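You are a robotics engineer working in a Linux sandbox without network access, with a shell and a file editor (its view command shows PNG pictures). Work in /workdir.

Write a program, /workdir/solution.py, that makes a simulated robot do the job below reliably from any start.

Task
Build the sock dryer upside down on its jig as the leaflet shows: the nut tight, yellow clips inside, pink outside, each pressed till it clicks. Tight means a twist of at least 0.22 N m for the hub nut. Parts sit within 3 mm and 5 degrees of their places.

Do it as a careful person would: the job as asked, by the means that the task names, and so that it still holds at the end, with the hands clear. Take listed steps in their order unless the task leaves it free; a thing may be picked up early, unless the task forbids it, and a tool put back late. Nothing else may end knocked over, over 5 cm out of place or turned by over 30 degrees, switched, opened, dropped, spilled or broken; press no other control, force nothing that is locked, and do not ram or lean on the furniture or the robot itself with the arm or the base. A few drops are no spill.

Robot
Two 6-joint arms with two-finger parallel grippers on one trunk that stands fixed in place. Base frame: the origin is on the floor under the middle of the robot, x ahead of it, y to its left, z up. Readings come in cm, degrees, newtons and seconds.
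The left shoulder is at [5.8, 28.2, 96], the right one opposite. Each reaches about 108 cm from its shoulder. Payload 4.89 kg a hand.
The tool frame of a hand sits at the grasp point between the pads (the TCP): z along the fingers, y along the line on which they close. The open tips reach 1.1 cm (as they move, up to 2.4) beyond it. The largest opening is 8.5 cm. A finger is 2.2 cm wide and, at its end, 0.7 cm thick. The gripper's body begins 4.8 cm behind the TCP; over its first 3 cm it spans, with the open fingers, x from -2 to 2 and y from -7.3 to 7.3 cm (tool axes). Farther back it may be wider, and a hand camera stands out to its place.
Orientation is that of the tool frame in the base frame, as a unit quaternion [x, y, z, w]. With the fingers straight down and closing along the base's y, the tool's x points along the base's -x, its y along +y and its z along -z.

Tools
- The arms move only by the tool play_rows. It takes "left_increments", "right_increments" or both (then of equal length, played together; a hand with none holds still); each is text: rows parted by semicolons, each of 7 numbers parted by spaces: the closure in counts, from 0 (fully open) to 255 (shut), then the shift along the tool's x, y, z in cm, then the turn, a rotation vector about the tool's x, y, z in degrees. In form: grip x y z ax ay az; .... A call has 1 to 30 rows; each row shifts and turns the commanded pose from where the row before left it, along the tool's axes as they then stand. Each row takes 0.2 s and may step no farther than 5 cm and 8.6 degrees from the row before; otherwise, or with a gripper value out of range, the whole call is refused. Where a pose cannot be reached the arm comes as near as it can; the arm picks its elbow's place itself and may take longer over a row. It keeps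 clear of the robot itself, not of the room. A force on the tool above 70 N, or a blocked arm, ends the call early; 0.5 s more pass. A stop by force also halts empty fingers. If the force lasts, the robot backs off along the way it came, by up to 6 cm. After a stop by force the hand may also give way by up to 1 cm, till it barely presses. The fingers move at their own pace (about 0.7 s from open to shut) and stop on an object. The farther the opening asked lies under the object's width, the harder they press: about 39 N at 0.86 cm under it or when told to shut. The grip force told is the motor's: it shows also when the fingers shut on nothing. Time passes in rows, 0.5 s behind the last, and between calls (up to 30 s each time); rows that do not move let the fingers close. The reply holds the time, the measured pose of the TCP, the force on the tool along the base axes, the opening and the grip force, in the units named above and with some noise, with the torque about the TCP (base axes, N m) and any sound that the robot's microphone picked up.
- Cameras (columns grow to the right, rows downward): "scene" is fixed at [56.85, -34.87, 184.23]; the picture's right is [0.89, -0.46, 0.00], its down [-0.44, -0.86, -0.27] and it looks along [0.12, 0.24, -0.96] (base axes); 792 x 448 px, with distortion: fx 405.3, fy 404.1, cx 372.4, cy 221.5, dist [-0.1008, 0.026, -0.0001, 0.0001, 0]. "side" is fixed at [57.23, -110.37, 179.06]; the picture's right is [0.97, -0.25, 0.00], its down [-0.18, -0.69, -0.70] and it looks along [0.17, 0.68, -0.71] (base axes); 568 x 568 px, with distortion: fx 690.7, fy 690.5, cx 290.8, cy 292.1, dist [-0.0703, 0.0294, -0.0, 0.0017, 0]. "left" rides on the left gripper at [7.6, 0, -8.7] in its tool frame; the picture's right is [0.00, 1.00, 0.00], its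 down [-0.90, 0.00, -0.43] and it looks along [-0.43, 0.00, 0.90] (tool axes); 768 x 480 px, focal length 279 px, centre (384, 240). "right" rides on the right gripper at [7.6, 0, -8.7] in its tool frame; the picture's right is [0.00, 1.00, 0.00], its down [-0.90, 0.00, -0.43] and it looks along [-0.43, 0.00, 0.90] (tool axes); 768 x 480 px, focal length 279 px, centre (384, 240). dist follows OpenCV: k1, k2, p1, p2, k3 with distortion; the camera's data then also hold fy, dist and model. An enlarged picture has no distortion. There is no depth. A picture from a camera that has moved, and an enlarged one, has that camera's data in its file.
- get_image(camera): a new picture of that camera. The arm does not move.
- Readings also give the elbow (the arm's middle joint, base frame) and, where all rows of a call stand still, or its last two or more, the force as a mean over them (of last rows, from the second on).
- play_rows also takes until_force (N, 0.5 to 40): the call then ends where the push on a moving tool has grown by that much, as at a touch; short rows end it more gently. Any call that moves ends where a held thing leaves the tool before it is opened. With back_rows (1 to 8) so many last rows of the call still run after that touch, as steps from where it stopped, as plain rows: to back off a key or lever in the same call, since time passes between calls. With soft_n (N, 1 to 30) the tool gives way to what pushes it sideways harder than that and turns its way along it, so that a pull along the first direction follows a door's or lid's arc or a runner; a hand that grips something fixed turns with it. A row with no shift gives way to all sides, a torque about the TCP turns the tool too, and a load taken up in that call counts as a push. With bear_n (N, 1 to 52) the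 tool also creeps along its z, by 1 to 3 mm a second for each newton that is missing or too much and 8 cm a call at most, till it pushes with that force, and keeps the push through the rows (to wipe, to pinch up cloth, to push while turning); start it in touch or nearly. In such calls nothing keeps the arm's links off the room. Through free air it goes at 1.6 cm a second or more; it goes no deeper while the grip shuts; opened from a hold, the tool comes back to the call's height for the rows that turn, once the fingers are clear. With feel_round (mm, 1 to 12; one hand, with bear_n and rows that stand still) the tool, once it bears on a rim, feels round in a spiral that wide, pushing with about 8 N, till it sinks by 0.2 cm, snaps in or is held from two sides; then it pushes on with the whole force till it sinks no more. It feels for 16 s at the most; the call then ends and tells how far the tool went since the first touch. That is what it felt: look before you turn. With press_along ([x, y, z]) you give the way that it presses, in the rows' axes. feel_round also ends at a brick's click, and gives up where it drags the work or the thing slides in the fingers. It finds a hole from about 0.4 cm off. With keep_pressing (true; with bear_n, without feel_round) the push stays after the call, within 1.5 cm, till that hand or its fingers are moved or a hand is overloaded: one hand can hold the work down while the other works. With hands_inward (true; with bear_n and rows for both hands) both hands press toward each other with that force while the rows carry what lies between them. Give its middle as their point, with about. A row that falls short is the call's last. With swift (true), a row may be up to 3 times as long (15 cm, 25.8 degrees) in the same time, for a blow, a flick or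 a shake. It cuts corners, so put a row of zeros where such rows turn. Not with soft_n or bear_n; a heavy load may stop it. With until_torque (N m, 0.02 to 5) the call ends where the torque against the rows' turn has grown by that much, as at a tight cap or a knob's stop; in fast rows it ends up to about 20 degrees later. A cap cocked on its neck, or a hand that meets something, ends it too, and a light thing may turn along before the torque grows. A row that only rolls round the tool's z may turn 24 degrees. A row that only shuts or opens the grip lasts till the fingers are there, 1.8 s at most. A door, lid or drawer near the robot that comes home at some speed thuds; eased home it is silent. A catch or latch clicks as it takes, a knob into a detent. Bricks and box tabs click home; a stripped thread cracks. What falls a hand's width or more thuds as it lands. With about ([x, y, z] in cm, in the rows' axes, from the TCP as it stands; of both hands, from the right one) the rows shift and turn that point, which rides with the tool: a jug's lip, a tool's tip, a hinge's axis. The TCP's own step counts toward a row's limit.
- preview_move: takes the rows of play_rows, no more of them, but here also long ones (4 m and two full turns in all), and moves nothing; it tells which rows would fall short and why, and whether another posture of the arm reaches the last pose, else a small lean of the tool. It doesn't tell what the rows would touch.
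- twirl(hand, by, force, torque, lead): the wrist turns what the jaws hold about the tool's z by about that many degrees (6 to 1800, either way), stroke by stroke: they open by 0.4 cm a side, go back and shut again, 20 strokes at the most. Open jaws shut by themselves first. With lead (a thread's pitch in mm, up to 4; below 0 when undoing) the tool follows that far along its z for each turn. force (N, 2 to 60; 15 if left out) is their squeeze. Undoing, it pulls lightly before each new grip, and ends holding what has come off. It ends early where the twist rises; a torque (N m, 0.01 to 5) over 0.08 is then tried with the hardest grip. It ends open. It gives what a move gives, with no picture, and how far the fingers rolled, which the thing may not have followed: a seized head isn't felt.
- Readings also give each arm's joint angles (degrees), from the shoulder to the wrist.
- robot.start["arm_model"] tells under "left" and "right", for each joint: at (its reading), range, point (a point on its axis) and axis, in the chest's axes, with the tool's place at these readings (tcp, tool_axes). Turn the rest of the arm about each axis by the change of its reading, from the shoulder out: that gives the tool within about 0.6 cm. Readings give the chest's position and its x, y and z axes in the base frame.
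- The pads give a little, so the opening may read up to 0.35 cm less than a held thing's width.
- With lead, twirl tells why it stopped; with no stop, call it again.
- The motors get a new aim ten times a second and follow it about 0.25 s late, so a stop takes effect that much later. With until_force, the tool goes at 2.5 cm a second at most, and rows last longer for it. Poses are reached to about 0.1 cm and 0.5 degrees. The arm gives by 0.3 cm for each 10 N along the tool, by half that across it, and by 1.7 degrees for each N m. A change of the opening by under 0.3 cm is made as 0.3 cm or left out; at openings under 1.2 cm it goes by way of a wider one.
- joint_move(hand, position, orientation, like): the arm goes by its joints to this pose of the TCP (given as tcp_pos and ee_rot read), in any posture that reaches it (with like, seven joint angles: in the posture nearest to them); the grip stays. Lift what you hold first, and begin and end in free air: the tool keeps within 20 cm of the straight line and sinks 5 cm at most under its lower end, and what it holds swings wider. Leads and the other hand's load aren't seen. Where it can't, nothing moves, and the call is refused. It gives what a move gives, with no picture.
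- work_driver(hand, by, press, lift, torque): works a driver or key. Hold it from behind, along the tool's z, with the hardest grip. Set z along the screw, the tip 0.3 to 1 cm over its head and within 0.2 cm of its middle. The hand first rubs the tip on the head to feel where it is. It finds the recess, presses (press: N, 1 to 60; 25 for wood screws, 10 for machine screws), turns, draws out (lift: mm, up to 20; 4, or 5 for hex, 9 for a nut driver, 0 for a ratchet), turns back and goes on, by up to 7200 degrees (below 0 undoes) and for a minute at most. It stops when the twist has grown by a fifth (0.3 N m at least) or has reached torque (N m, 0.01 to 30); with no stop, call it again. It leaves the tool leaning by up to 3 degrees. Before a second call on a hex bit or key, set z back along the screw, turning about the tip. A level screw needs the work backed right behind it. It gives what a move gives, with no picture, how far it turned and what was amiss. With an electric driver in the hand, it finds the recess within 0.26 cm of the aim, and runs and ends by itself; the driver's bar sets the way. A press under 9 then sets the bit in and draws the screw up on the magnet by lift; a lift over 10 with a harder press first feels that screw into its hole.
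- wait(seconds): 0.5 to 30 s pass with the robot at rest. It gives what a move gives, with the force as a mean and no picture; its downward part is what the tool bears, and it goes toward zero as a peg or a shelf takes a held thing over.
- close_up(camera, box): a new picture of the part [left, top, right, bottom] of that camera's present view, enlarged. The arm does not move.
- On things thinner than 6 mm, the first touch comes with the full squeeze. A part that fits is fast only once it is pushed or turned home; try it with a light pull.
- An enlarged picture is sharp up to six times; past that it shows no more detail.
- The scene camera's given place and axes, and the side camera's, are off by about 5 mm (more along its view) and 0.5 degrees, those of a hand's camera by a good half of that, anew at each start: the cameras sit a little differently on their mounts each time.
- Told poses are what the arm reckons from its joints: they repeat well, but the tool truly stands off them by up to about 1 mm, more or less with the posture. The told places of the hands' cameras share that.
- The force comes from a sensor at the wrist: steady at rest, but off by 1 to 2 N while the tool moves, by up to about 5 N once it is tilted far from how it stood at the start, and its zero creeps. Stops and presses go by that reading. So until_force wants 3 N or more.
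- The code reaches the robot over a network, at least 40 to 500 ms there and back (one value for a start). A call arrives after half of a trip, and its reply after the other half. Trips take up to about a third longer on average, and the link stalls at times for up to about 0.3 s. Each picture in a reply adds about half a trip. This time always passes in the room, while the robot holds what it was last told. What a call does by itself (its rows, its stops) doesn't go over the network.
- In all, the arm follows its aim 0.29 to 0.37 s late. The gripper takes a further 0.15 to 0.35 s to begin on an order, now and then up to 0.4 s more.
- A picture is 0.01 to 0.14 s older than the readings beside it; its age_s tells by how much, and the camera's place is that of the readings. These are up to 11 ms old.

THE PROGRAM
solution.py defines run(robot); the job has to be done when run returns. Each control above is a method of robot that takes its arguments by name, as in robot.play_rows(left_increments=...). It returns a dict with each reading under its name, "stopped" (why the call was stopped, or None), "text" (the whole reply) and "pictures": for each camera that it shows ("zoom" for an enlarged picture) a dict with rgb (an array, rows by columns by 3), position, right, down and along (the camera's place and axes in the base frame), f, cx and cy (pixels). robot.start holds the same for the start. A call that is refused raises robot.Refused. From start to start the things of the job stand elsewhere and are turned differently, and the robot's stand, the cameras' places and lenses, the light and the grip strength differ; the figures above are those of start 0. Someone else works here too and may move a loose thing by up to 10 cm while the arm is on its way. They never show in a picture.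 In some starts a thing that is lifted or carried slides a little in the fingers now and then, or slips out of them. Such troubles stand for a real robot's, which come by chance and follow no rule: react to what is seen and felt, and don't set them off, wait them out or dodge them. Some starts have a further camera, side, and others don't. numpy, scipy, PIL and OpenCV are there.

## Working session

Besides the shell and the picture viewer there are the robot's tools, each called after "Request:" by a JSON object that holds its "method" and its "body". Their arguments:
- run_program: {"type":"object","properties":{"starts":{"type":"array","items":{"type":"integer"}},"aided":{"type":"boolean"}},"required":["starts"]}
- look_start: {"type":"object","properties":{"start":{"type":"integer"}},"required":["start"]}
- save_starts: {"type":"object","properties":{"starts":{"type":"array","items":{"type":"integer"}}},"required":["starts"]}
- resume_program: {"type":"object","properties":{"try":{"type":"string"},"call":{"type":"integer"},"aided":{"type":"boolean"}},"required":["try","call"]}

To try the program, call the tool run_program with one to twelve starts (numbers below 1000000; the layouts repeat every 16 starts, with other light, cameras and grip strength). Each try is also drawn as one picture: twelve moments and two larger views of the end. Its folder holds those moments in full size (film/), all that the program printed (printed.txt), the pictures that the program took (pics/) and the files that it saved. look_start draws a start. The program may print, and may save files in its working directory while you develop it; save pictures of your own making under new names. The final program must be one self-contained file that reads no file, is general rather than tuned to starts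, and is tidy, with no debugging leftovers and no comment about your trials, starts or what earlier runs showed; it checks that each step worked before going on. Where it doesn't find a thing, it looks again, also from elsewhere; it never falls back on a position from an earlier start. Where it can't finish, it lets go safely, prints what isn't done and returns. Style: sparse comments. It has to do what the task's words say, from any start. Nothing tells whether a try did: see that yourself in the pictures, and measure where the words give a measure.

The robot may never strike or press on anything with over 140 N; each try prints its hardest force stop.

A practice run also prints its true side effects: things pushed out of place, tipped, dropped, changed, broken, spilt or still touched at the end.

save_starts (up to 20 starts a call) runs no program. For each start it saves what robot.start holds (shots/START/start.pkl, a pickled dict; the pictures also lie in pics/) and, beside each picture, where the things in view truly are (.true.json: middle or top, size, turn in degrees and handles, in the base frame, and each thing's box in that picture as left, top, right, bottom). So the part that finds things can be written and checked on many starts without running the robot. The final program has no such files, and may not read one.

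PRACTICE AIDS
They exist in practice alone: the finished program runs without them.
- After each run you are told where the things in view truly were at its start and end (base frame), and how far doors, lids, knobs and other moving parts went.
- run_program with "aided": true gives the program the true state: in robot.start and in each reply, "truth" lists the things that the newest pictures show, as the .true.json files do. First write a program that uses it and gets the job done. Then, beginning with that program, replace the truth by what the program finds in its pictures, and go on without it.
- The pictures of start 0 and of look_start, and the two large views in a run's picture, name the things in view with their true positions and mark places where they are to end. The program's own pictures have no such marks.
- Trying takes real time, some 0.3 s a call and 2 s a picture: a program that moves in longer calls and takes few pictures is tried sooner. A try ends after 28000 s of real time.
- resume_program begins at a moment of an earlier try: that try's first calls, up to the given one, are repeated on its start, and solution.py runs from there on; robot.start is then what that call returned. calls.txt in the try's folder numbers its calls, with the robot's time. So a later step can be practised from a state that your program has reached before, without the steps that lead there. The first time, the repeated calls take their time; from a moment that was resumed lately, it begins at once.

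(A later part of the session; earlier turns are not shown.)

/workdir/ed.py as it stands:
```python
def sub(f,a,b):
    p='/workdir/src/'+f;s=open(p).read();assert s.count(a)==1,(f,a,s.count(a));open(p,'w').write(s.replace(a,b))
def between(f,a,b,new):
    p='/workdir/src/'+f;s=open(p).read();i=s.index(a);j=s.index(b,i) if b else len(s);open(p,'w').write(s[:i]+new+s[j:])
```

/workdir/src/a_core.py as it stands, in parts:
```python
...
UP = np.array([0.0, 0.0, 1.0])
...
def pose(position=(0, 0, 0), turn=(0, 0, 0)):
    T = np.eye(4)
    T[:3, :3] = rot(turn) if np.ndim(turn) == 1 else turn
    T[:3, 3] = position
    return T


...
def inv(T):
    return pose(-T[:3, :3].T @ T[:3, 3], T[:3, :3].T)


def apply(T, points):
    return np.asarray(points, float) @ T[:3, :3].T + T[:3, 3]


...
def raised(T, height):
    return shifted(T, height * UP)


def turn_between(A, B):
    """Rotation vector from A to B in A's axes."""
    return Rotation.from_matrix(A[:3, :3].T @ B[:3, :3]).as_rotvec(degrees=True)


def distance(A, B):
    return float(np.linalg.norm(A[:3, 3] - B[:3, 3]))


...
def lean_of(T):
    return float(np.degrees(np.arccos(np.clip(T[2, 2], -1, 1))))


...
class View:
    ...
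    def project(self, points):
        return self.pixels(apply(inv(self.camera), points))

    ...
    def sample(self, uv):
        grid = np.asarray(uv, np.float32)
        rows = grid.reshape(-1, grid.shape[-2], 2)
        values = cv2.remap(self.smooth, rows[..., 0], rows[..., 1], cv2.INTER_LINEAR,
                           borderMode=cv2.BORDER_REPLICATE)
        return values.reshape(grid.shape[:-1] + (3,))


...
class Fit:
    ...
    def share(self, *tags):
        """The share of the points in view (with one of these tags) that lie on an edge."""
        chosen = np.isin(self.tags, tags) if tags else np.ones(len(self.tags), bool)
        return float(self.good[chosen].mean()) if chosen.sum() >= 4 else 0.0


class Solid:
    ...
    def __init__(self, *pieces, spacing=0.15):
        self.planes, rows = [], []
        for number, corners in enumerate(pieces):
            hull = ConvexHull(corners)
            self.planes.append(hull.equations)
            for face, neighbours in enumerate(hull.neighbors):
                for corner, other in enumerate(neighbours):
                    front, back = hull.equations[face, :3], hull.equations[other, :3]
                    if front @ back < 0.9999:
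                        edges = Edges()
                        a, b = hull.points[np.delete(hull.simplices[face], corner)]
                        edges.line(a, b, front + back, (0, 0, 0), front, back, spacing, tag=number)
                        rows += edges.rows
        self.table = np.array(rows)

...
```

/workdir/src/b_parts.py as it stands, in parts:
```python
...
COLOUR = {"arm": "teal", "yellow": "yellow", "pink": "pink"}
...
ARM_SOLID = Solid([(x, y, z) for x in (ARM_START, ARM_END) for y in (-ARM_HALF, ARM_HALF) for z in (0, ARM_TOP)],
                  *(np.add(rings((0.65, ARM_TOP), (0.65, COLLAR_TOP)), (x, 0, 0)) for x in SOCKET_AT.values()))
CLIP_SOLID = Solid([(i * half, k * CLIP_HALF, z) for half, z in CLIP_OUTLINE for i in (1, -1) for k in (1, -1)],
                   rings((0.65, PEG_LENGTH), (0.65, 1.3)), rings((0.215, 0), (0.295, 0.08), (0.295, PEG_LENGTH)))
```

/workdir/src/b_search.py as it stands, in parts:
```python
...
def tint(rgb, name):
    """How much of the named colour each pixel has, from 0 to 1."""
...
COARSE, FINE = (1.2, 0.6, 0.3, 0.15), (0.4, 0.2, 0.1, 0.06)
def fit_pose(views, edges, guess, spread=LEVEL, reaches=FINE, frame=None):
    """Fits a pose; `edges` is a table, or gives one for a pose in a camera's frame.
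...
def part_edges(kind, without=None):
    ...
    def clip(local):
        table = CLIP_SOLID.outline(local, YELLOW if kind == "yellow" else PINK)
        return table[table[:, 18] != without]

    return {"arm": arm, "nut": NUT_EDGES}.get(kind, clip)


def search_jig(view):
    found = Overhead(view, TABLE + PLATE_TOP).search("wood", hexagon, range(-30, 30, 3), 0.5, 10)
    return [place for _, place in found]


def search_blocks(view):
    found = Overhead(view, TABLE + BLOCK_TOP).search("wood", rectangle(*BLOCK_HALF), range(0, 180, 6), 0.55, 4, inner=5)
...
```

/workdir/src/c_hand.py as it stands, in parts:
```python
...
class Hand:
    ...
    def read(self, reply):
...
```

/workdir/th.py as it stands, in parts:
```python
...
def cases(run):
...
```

View /workdir/v/a.png

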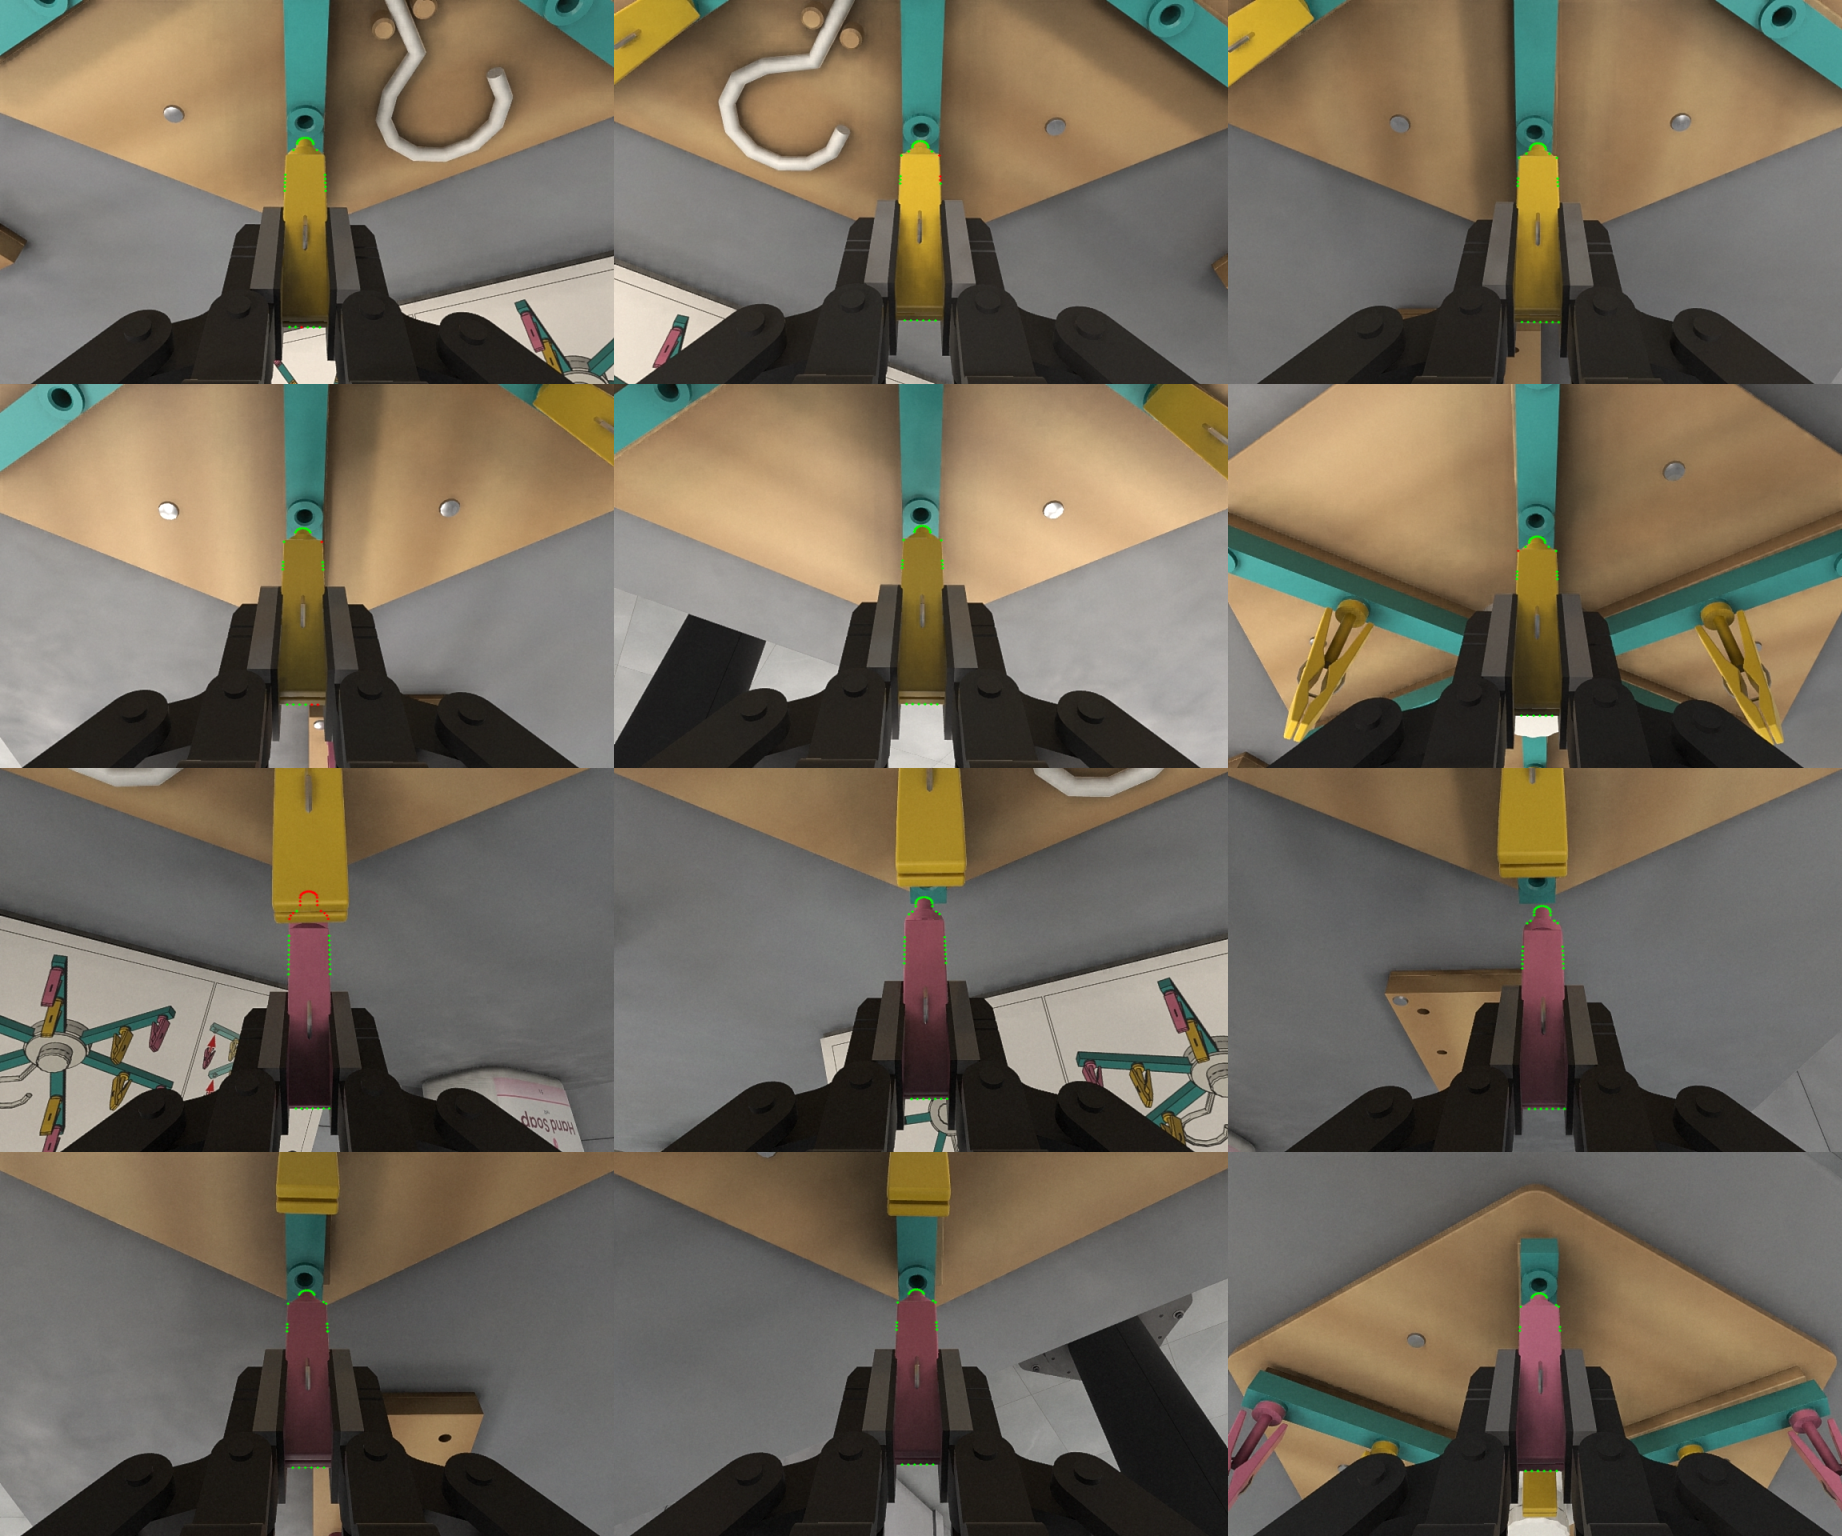

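```bash
cd /workdir; python3 - <<'F'
from ed import *
sub('a_core.py','''        self.planes, rows = [], []
''','''        self.pieces, self.planes, rows = pieces, [], []
''')
sub('a_core.py','''        return table


def rings''','''        return table

    def silhouette(self, view, place):
        mask = np.zeros_like(view.hidden)
        for corners in self.pieces:
            outline = cv2.convexHull(np.round(8 * view.project(apply(place, corners))).astype(np.int32))
            cv2.fillConvexPoly(mask, outline, 1, shift=3)
        return mask


def rings''')
sub('b_search.py','''def search_jig''','''def coverage(view, kind, places):
    """For each pose, by how many square cm the part's colour outweighs others within its silhouette."""
    evidence = ((2 * tint(view.smooth, COLOUR[kind]) - 1) * (view.hidden == 0)).astype(np.float32)
    solid = ARM_SOLID if kind == "arm" else CLIP_SOLID
    pixel = distance(view.camera, places[0]) / view.focal[0]
    return np.array([evidence[solid.silhouette(view, place) > 0].sum() for place in places]) * pixel ** 2


def search_jig''')
F
cat > th2.py <<'F'
from th import *
def search(h,view,kind):
    before=h.pose@h.held;contact=h.pose@pose((0,0,1.75))
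    steps=[(sw,sl) for sl in np.arange(0,1.15,.1) for sw in range(-16,17,2)]
    gs=[raised(contact@pose(turn=(0,sw,0))@inv(contact)@before,-sl) for sw,sl in steps]
    s=coverage(view,kind,gs);k=np.argmax(s);return steps[k],s[k]-s[8],gs[k]
for run in sys.argv[2:]:
    for n,kind,views,h in cases(run):
        if kind not in sys.argv[1]: continue
        ref=h.pose@fit_pose(views,part_edges(kind),h.pose@h.held,(0.1, 0.06, 0.08, 0.4, 2, 0.5),frame=h.pose@pose((0,0,1.75)))[0]@np.eye(4)
        ref=inv(h.pose)@ref;h.held=inv(h.pose)@ref
        t=time.time();st,gain,g=search(h,views[-1],kind);print(run[5:],n,kind,'tilt %.0f'%(180-lean_of(h.pose)),'%d %.1f gain %.2f'%(*st,gain),'%.1fs'%(time.time()-t),end=' | ')
        C=h.pose@pose((0,0,1.75))
        for sw,sl in ((9,.65),(-9,.65),(4,.3),(-5,.4)):
            h.held=inv(h.pose)@raised(C@pose(turn=(0,sw,0))@inv(C)@ref,sl)
            st,gain,g=search(h,views[-1],kind);e=(g-ref)[:3,3];print('%.2f/%.2f/%.1f g%.2f'%(np.hypot(*e[:2]),e[2],np.linalg.norm(turn_between(ref,g)),gain),end='  ')
        print()
F
python3 th2.py yellow,pink runs/020_start1 runs/020_start2
```

```text
020_start1 249 yellow tilt 16 -14 1.1 gain 1.42 0.1s | 0.32/-0.40/7.0 g2.78  1.25/-0.38/19.0 g2.98  0.78/-0.81/12.0 g2.17  1.26/-0.63/19.0 g2.47  
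020_start1 267 yellow tilt 10 -4 0.3 gain 0.74 0.1s | 0.20/-0.18/5.0 g2.54  0.28/-0.47/3.0 g2.45  0.24/-0.32/4.0 g1.60  0.36/-0.32/5.0 g1.77  
020_start1 288 yellow tilt 10 -4 0.4 gain 0.75 0.1s | 0.20/-0.18/5.0 g2.53  0.40/-0.47/5.0 g2.52  0.24/-0.32/4.0 g1.60  0.36/-0.41/5.0 g1.82  
020_start1 310 yellow tilt 10 -14 0.8 gain 0.98 0.1s | 0.32/-0.38/7.0 g2.70  1.00/-0.40/15.0 g2.09  0.77/-0.59/12.0 g1.84  1.00/-0.65/15.0 g1.73  
020_start1 330 yellow tilt 11 -16 1.0 gain 1.69 0.1s | 0.32/-0.48/7.0 g2.88  1.57/-0.22/25.0 g2.67  0.77/-0.78/12.0 g2.30  1.37/-0.55/21.0 g2.41  
020_start1 352 yellow tilt 10 -16 1.1 gain 1.96 0.1s | 0.32/-0.48/7.0 g2.96  1.56/-0.21/25.0 g3.22  0.76/-0.78/12.0 g2.51  1.36/-0.54/21.0 g2.85  
020_start1 374 pink tilt 35 -16 0.0 gain 0.70 0.1s | 0.34/0.04/7.0 g1.57  1.18/0.24/17.0 g1.33  0.81/0.08/12.0 g1.28  1.32/0.30/19.0 g0.97  
020_start1 395 pink tilt 25 -10 0.4 gain 0.43 0.1s | 0.33/-0.21/7.0 g2.24  0.65/-0.48/9.0 g2.42  0.79/-0.43/12.0 g1.29  0.75/-0.52/11.0 g1.59  
020_start1 418 pink tilt 25 -2 0.0 gain 0.11 0.1s | 0.08/0.02/3.0 g2.04  0.16/-0.06/1.0 g2.23  0.11/-0.01/2.0 g1.02  0.23/-0.12/3.0 g1.31  
020_start1 439 pink tilt 11 -4 0.2 gain 0.50 0.1s | 0.20/-0.07/5.0 g2.40  0.40/-0.26/5.0 g2.18  0.24/-0.21/4.0 g1.42  0.35/-0.20/5.0 g1.49  
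020_start1 459 pink tilt 11 -4 0.2 gain 0.12 0.1s | 0.20/-0.08/5.0 g2.02  0.28/-0.26/3.0 g1.80  0.11/-0.01/2.0 g1.04  0.23/-0.21/3.0 g1.09  
020_start1 481 pink tilt 10 -2 0.0 gain 0.08 0.1s | 0.07/0.03/3.0 g2.01  0.16/-0.16/1.0 g1.85  0.11/-0.00/2.0 g1.02  0.10/-0.10/1.0 g1.17  
020_start2 206 yellow tilt 10 -6 0.5 gain 0.87 0.1s | 0.32/-0.38/7.0 g2.80  0.40/-0.46/5.0 g2.74  0.38/-0.51/6.0 g1.77  0.49/-0.61/7.0 g2.02  
020_start2 226 yellow tilt 15 -8 0.6 gain 0.75 0.1s | 0.32/-0.29/7.0 g2.66  0.52/-0.46/7.0 g2.87  0.50/-0.42/8.0 g1.71  0.48/-0.51/7.0 g2.04  
020_start2 245 yellow tilt 24 -16 1.0 gain 1.45 0.1s | 0.34/-0.54/7.0 g2.76  1.17/-0.50/17.0 g3.04  0.80/-0.78/12.0 g2.22  1.18/-0.76/17.0 g2.54  
020_start2 265 yellow tilt 9 -4 0.3 gain 0.41 0.1s | 0.20/-0.18/5.0 g2.27  0.28/-0.36/3.0 g2.18  0.25/-0.32/4.0 g1.29  0.23/-0.31/3.0 g1.52  
020_start2 286 yellow tilt 9 -4 0.3 gain 0.47 0.1s | 0.19/-0.17/5.0 g2.32  0.28/-0.36/3.0 g2.24  0.24/-0.31/4.0 g1.37  0.22/-0.31/3.0 g1.59  
020_start2 307 yellow tilt 11 -4 0.3 gain 0.67 0.1s | 0.31/-0.28/7.0 g2.55  0.40/-0.46/5.0 g2.54  0.37/-0.41/6.0 g1.60  0.35/-0.41/5.0 g1.83  
020_start2 328 pink tilt 10 -4 0.2 gain 0.46 0.1s | 0.20/-0.08/5.0 g2.35  0.28/-0.26/3.0 g2.17  0.24/-0.22/4.0 g1.27  0.36/-0.21/5.0 g1.36  
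020_start2 349 pink tilt 10 -2 0.0 gain 0.12 0.1s | 0.08/0.13/3.0 g2.17  0.16/-0.06/1.0 g1.97  0.11/-0.01/2.0 g1.11  0.10/-0.00/1.0 g1.20  
020_start2 370 pink tilt 11 -2 0.0 gain 0.05 0.1s | 0.08/0.12/3.0 g2.09  0.16/-0.06/1.0 g1.96  0.11/-0.01/2.0 g1.02  0.10/-0.01/1.0 g1.14  
020_start2 390 pink tilt 10 -2 0.0 gain 0.10 0.1s | 0.08/0.03/3.0 g2.16  0.16/-0.16/1.0 g2.00  0.11/-0.01/2.0 g1.11  0.10/-0.10/1.0 g1.20  
020_start2 413 pink tilt 10 -4 0.2 gain 0.34 0.1s | 0.20/-0.08/5.0 g2.33  0.40/-0.26/5.0 g2.10  0.24/-0.21/4.0 g1.29  0.35/-0.21/5.0 g1.37  
020_start2 433 pink tilt 11 -4 0.2 gain 0.25 0.1s | 0.20/-0.08/5.0 g2.28  0.28/-0.26/3.0 g2.07  0.24/-0.11/4.0 g1.21  0.23/-0.21/3.0 g1.32  
```

```bash
cd /workdir; cp src_bak3/a_core.py src/a_core.py; python3 - <<'F'
from ed import *
between('b_search.py','def coverage','def search_jig','')
F
cat > th2.py <<'F'
from th import *
def score(f): return np.sum(f.good-.5)
def search(h,views,kind):
    before=h.pose@h.held;contact=h.pose@pose((0,0,1.75))
    y=contact[:3,1];x=np.cross(y,UP);x/=np.linalg.norm(x);frame=pose(contact[:3,3],np.array([x,y,np.cross(x,y)]).T)
    p0,f0=fit_pose(views,part_edges(kind),before,(0.1, 0.06, 0.08, 0.4, 2, 0.5),frame=frame)
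    out=[]
    for sl in (0.15,0.45,.75):
      for sw in range(-12,13,4):
        g=frame@pose((0,0,-sl),(0,sw,0))@inv(frame)@before
        p,f=fit_pose(views,part_edges(kind),g,(0.03, 0.06, 0.3, 0.4, 4, 0.5),frame=frame)
        p,f=fit_pose(views,part_edges(kind),p,(0.02, 0.06, 0.3, 0.4, 4, 0.5),FINE[2:],frame=frame)
        out.append((score(f),p))
    s,p=max(out,key=lambda e:e[0])
    return score(f0),f0.share(),abs(f0.x[4])/2+abs(f0.x[2])/.08+abs(f0.x[0])/.1,s,p
for run in sys.argv[2:]:
    for n,kind,views,h in cases(run):
        if kind not in sys.argv[1]: continue
        ref=fit_pose(views,part_edges(kind),h.pose@h.held,(0.1, 0.06, 0.08, 0.4, 2, 0.5),frame=h.pose@pose((0,0,1.75)))[0]
        print(run[9:],n,kind[0],'t%2.0f'%(180-lean_of(h.pose)),end=' | ')
        C=h.pose@pose((0,0,1.75))
        for sw,sl in ((0,0),(9,.65),(-9,.65),(4,.3),(-5,.4)):
            h.held=inv(h.pose)@raised(C@pose(turn=(0,sw,0))@inv(C)@ref,sl)
            s0,sh,dv,s,g=search(h,views[-1:],kind);e=(g-ref)[:3,3];print('(%2.0f %.2f %3.1f>%2.0f) %.2f/%5.2f/%2.0f'%(s0,sh,dv,s,np.hypot(*e[:2]),e[2],np.linalg.norm(turn_between(ref,g))),end='  ')
        print()
F
python3 th2.py yellow,pink runs/020_start1 runs/020_start2
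```

```text
start1 249 y t16 | (14 0.97 0.3>14) 0.17/-0.19/ 3  ( 6 0.64 0.3>14) 0.06/ 0.08/ 1  (-7 0.15 0.7>15) 0.06/-0.08/ 1  ( 7 0.71 0.9>14) 0.17/-0.21/ 2  (-6 0.30 1.9>14) 0.16/-0.18/ 3  
start1 267 y t10 | (10 0.86 0.0>10) 0.01/ 0.01/ 0  (-2 0.42 1.0>10) 0.64/-0.22/11  (-5 0.25 0.2>14) 0.06/-0.10/ 1  ( 2 0.56 0.4>10) 0.03/ 0.04/ 0  ( 2 0.58 2.9>13) 0.05/-0.08/ 1  
start1 288 y t10 | (14 1.00 0.2>14) 0.00/ 0.00/ 0  ( 2 0.59 1.0>12) 0.02/ 0.03/ 0  (-2 0.40 1.3>14) 0.03/-0.05/ 0  ( 2 0.58 0.4>14) 0.01/ 0.01/ 0  ( 4 0.67 3.0>14) 0.01/-0.02/ 0  
start1 310 y t10 | ( 9 0.88 0.0>12) 0.19/-0.27/ 3  ( 4 0.63 1.2>11) 0.06/ 0.10/ 1  (-2 0.40 0.5>13) 0.09/-0.13/ 1  ( 6 0.72 0.7>12) 0.20/-0.28/ 3  ( 0 0.50 1.3>12) 0.12/-0.17/ 1  
start1 330 y t11 | (13 1.00 0.1>14) 0.50/-0.44/ 6  ( 4 0.63 0.9>12) 0.07/ 0.11/ 1  (-6 0.16 0.1>14) 0.05/-0.07/ 1  ( 4 0.65 0.4>13) 0.01/ 0.01/ 0  ( 3 0.62 3.0>14) 0.03/-0.05/ 0  
start1 352 y t10 | (13 0.96 0.1>13) 0.00/ 0.01/ 0  ( 2 0.59 1.0>11) 0.03/ 0.05/ 0  (-4 0.26 0.0>14) 0.05/-0.07/ 1  ( 4 0.64 0.4>13) 0.01/-0.01/ 0  ( 0 0.50 3.0>14) 0.02/-0.04/ 0  
start1 374 p t35 | ( 0 0.51 0.8>10) 0.67/ 0.09/ 9  (-16 0.21 0.2> 2) 0.10/ 0.00/ 1  (-4 0.42 0.7>10) 0.68/ 0.09/ 9  (-6 0.38 1.3>10) 0.65/ 0.10/10  ( 2 0.53 0.6>10) 0.67/ 0.09/ 9  
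start1 395 p t25 | (19 1.00 0.4>19) 0.01/ 0.01/ 0  ( 6 0.64 2.0>19) 0.04/ 0.06/ 1  (-5 0.29 0.4>23) 0.05/-0.06/ 1  (14 0.80 0.8>20) 0.02/-0.02/ 0  (-8 0.27 0.5>20) 0.02/-0.02/ 0  
start1 418 p t25 | (18 1.00 0.1>22) 0.02/-0.02/ 0  ( 6 0.64 2.0>22) 0.03/ 0.04/ 1  (-10 0.09 0.1>22) 0.03/-0.03/ 1  (10 0.74 0.9>22) 0.02/-0.03/ 1  (-8 0.24 0.4>22) 0.02/-0.02/ 0  
start1 439 p t11 | (12 1.00 0.2>12) 0.00/ 0.00/ 0  ( 2 0.56 1.1>12) 0.06/ 0.10/ 1  (-7 0.15 0.1>12) 0.03/-0.04/ 0  ( 4 0.64 0.5>12) 0.03/ 0.04/ 0  (-5 0.25 0.4>12) 0.01/-0.01/ 0  
start1 459 p t11 | (12 1.00 0.1>14) 0.54/-0.15/ 8  ( 0 0.52 1.2>14) 0.56/-0.12/ 7  (-7 0.15 0.1>13) 0.03/-0.05/ 0  ( 4 0.64 0.5>14) 0.54/-0.15/ 8  ( 4 0.70 3.0>13) 0.01/-0.01/ 0  
start1 481 p t10 | (12 1.00 0.1>12) 0.57/-0.16/ 8  ( 6 0.72 1.2>14) 0.52/-0.24/ 9  (-5 0.25 0.3>12) 0.03/-0.04/ 0  ( 2 0.61 0.5>14) 0.52/-0.25/ 9  ( 0 0.52 3.1>13) 0.54/-0.22/ 9  
start2 206 y t10 | (16 1.00 0.1>16) 0.00/ 0.00/ 0  (-0 0.49 1.3>16) 0.02/ 0.02/ 0  (-3 0.38 1.1>16) 0.03/-0.05/ 0  ( 5 0.67 0.7>16) 0.02/ 0.02/ 0  (-2 0.41 0.1>16) 0.01/-0.02/ 0  
start2 226 y t15 | (16 0.97 0.1>16) 0.01/-0.01/ 0  ( 2 0.53 0.9>14) 0.01/ 0.02/ 0  (-5 0.29 0.2>18) 0.04/-0.06/ 1  ( 6 0.65 0.5>16) 0.01/-0.01/ 0  (-6 0.29 0.5>18) 0.04/-0.06/ 1  
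start2 245 y t24 | (20 0.94 0.8>21) 0.10/-0.09/ 2  ( 5 0.59 2.3>21) 0.08/ 0.08/ 1  (-10 0.19 0.3>21) 0.10/-0.09/ 2  (12 0.75 1.0>21) 0.09/-0.08/ 2  (-6 0.34 0.7>24) 0.13/-0.13/ 1  
start2 265 y t 9 | (11 0.89 0.2>13) 0.01/ 0.01/ 0  (-0 0.48 1.2>14) 0.06/ 0.11/ 1  (-1 0.45 0.5>15) 0.04/-0.05/ 0  ( 6 0.74 0.8>13) 0.02/ 0.04/ 0  ( 6 0.74 2.8>13) 0.02/-0.01/ 0  
start2 286 y t 9 | (11 0.96 0.1>12) 0.02/-0.03/ 0  ( 0 0.52 1.0>12) 0.05/ 0.08/ 1  (-5 0.25 0.3>14) 0.05/-0.08/ 1  ( 4 0.64 0.4>12) 0.01/ 0.03/ 0  ( 4 0.70 3.0>14) 0.05/-0.08/ 1  
start2 307 y t11 | (14 1.00 0.1>14) 0.01/ 0.01/ 0  ( 4 0.62 0.6>15) 0.03/ 0.05/ 0  (-4 0.33 0.6>15) 0.05/-0.07/ 1  ( 6 0.69 0.3>15) 0.03/ 0.04/ 0  ( 1 0.54 3.2>15) 0.04/-0.05/ 0  
start2 328 p t10 | (17 1.00 0.4>17) 0.01/ 0.01/ 0  ( 4 0.61 0.9>17) 0.86/-0.19/14  (-6 0.25 0.2>17) 0.01/-0.02/ 0  ( 6 0.69 0.4>18) 0.02/ 0.04/ 0  (-4 0.33 0.2>17) 0.01/-0.01/ 0  
start2 349 p t10 | (18 1.00 0.5>18) 0.01/ 0.01/ 0  ( 2 0.55 0.9>16) 0.06/ 0.10/ 1  (-4 0.33 0.4>17) 0.03/-0.04/ 0  ( 6 0.72 0.5>18) 0.00/-0.00/ 0  (-4 0.33 0.3>18) 0.01/-0.01/ 0  
start2 370 p t11 | (16 0.97 0.4>17) 0.01/ 0.02/ 0  (10 0.79 2.1>17) 0.05/ 0.07/ 1  (-6 0.22 0.2>16) 0.02/-0.02/ 0  ( 5 0.66 0.4>17) 0.02/ 0.04/ 0  ( 2 0.57 3.3>16) 0.01/-0.01/ 0  
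start2 390 p t10 | (16 1.00 0.5>16) 0.01/ 0.01/ 0  ( 1 0.53 0.7>16) 0.04/ 0.07/ 1  (-6 0.28 0.2>16) 0.03/-0.04/ 0  ( 4 0.65 0.4>16) 0.02/ 0.03/ 0  (-6 0.26 0.1>16) 0.01/ 0.01/ 0  
start2 413 p t10 | (17 1.00 0.2>17) 0.01/ 0.01/ 0  ( 2 0.56 0.8>18) 0.03/ 0.05/ 0  (-6 0.28 0.2>17) 0.02/-0.02/ 0  ( 6 0.69 0.4>18) 0.02/ 0.04/ 0  (-6 0.30 0.1>17) 0.01/-0.01/ 0  
start2 433 p t11 | (17 1.00 0.4>17) 0.01/ 0.02/ 0  ( 2 0.58 0.8>18) 0.03/ 0.05/ 0  (-6 0.25 0.2>16) 0.03/-0.04/ 0  ( 6 0.69 0.4>17) 0.02/ 0.04/ 0  (-6 0.26 0.1>17) 0.01/-0.01/ 0  
```

```bash
cd /workdir; python3 - <<'F'
s=open('th2.py').read()
s=s.replace("out.append((score(f),p))","v=views[-1];tip=tint(v.sample(v.project(apply(p,[(0,0,0.1),(0,0,0.4)]))),kind).min();out.append((np.sum(f.good)-1.5*np.sum(~f.good)+15*tip-abs(sw)/8,p))")
s=s.replace("print('(%2.0f %.2f %3.1f>%2.0f) %.2f/%5.2f/%2.0f'%(s0,sh,dv,s,","print('(%.2f>%2.0f) %.2f/%5.2f/%2.0f'%(sh,s,")
open('th2.py','w').write(s)
F
python3 th2.py yellow,pink runs/020_start1 runs/020_start3
```

```text
start1 249 y t16 | (0.97>43) 0.18/-0.22/ 2  (0.64>42) 0.03/ 0.04/ 0  (0.15>43) 0.06/-0.08/ 1  (0.71>42) 0.00/ 0.00/ 0  (0.30>43) 0.17/-0.20/ 2  
start1 267 y t10 | (0.86>33) 0.00/-0.00/ 0  (0.42>30) 0.03/ 0.05/ 0  (0.25>42) 0.06/-0.10/ 1  (0.56>33) 0.03/ 0.04/ 0  (0.58>40) 0.04/-0.06/ 1  
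start1 288 y t10 | (1.00>44) 0.00/-0.00/ 0  (0.59>36) 0.02/ 0.03/ 0  (0.40>44) 0.03/-0.05/ 0  (0.58>44) 0.01/ 0.01/ 0  (0.67>44) 0.01/-0.02/ 0  
start1 310 y t10 | (0.88>33) 0.21/-0.30/ 3  (0.63>29) 0.06/ 0.10/ 1  (0.40>35) 0.09/-0.13/ 1  (0.72>32) 0.20/-0.28/ 3  (0.50>33) 0.12/-0.17/ 1  
start1 330 y t11 | (1.00>35) 0.00/ 0.00/ 0  (0.63>32) 0.02/ 0.03/ 0  (0.16>37) 0.05/-0.07/ 1  (0.65>35) 0.00/-0.01/ 0  (0.62>37) 0.03/-0.05/ 0  
start1 352 y t10 | (0.96>40) 0.00/-0.00/ 0  (0.59>35) 0.03/ 0.05/ 0  (0.26>42) 0.05/-0.07/ 1  (0.64>40) 0.01/-0.01/ 0  (0.50>41) 0.02/-0.04/ 0  
start1 374 p t35 | (0.51>14) 0.67/ 0.08/ 9  (0.21>-11) 0.47/ 0.09/ 8  (0.42>14) 0.68/ 0.09/ 9  (0.38>12) 0.65/ 0.10/10  (0.53>14) 0.67/ 0.09/ 9  
start1 395 p t25 | (1.00>53) 0.01/ 0.00/ 0  (0.64>53) 0.01/-0.01/ 0  (0.29>60) 0.05/-0.06/ 1  (0.80>54) 0.02/-0.02/ 0  (0.27>53) 0.01/-0.00/ 0  
start1 418 p t25 | (1.00>59) 0.02/-0.02/ 0  (0.64>58) 0.03/ 0.04/ 1  (0.09>58) 0.03/-0.03/ 1  (0.74>60) 0.02/-0.03/ 1  (0.24>58) 0.02/-0.03/ 1  
start1 439 p t11 | (1.00>38) 0.00/ 0.00/ 0  (0.56>38) 0.04/ 0.06/ 0  (0.15>38) 0.02/-0.03/ 0  (0.64>39) 0.01/ 0.01/ 0  (0.25>39) 0.00/ 0.01/ 0  
start1 459 p t11 | (1.00>40) 0.00/-0.00/ 0  (0.52>39) 0.03/ 0.05/ 0  (0.15>40) 0.03/-0.05/ 0  (0.64>40) 0.01/ 0.02/ 0  (0.70>41) 0.01/-0.01/ 0  
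start1 481 p t10 | (1.00>39) 0.01/-0.01/ 0  (0.72>38) 0.03/ 0.05/ 0  (0.25>38) 0.03/-0.04/ 0  (0.61>38) 0.01/ 0.01/ 0  (0.52>39) 0.03/-0.05/ 0  
start3 222 y t21 | (0.93>52) 0.00/ 0.00/ 0  (0.55>53) 0.03/ 0.03/ 0  (0.38>52) 0.04/-0.05/ 1  (0.63>52) 0.02/ 0.03/ 0  (0.40>53) 0.02/ 0.02/ 0  
start3 243 y t20 | (1.00>53) 0.01/-0.02/ 0  (0.53>53) 0.01/-0.01/ 0  (0.30>53) 0.02/-0.03/ 0  (0.71>53) 0.01/-0.02/ 0  (0.37>53) 0.01/-0.01/ 0  
start3 262 y t20 | (1.00>58) 0.00/ 0.00/ 0  (0.58>60) 0.01/ 0.02/ 0  (0.37>59) 0.04/-0.05/ 1  (0.73>59) 0.01/ 0.01/ 0  (0.40>60) 0.05/-0.07/ 1  
start3 283 y t10 | (0.91>39) 0.00/-0.01/ 0  (0.36>34) 0.02/ 0.03/ 0  (0.40>46) 0.07/-0.11/ 1  (0.59>40) 0.03/-0.04/ 0  (0.52>46) 0.07/-0.11/ 1  
start3 305 y t10 | (1.00>48) 0.02/-0.03/ 0  (0.49>48) 0.03/ 0.05/ 0  (0.39>48) 0.03/-0.05/ 0  (0.68>48) 0.02/-0.03/ 0  (0.82>48) 0.02/-0.03/ 0  
start3 316 y t10 | (0.95>44) 0.20/-0.29/ 3  (0.45>45) 0.02/ 0.02/ 0  (0.48>44) 0.05/-0.08/ 1  (0.59>44) 0.02/ 0.03/ 0  (0.75>44) 0.19/-0.27/ 3  
start3 336 y t10 | (0.85>38) 0.00/-0.01/ 0  (0.42>33) 0.02/ 0.03/ 0  (0.38>43) 0.06/-0.10/ 1  (0.48>38) 0.01/-0.01/ 0  (0.58>41) 0.04/-0.07/ 1  
start3 358 p t20 | (1.00>56) 0.00/ 0.00/ 0  (0.65>58) 0.01/ 0.01/ 0  (0.25>58) 0.03/-0.04/ 1  (0.73>56) 0.02/-0.02/ 0  (0.40>57) 0.03/-0.03/ 0  
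start3 381 p t25 | (1.00>64) 0.01/-0.01/ 0  (0.60>66) 0.03/ 0.03/ 1  (0.26>64) 0.02/-0.02/ 0  (0.74>64) 0.01/-0.01/ 0  (0.37>64) 0.01/-0.01/ 0  
start3 402 p t10 | (1.00>48) 0.01/-0.01/ 0  (0.75>44) 0.04/ 0.07/ 1  (0.22>48) 0.03/-0.04/ 0  (0.73>48) 0.00/-0.01/ 0  (0.59>48) 0.01/-0.01/ 0  
start3 423 p t10 | (1.00>48) 0.00/ 0.00/ 0  (0.67>48) 0.03/ 0.05/ 0  (0.25>50) 0.03/-0.05/ 0  (0.76>49) 0.02/ 0.03/ 0  (0.30>49) 0.03/-0.04/ 0  
start3 445 p t10 | (1.00>47) 0.00/ 0.00/ 0  (0.77>42) 0.03/ 0.05/ 0  (0.18>46) 0.03/-0.04/ 0  (0.71>47) 0.00/-0.01/ 0  (0.54>46) 0.01/-0.01/ 0  
start3 466 p t10 | (1.00>48) 0.00/ 0.01/ 0  (0.64>48) 0.03/ 0.05/ 0  (0.26>47) 0.04/-0.07/ 1  (0.76>49) 0.01/ 0.01/ 0  (0.57>47) 0.01/-0.01/ 0  
```

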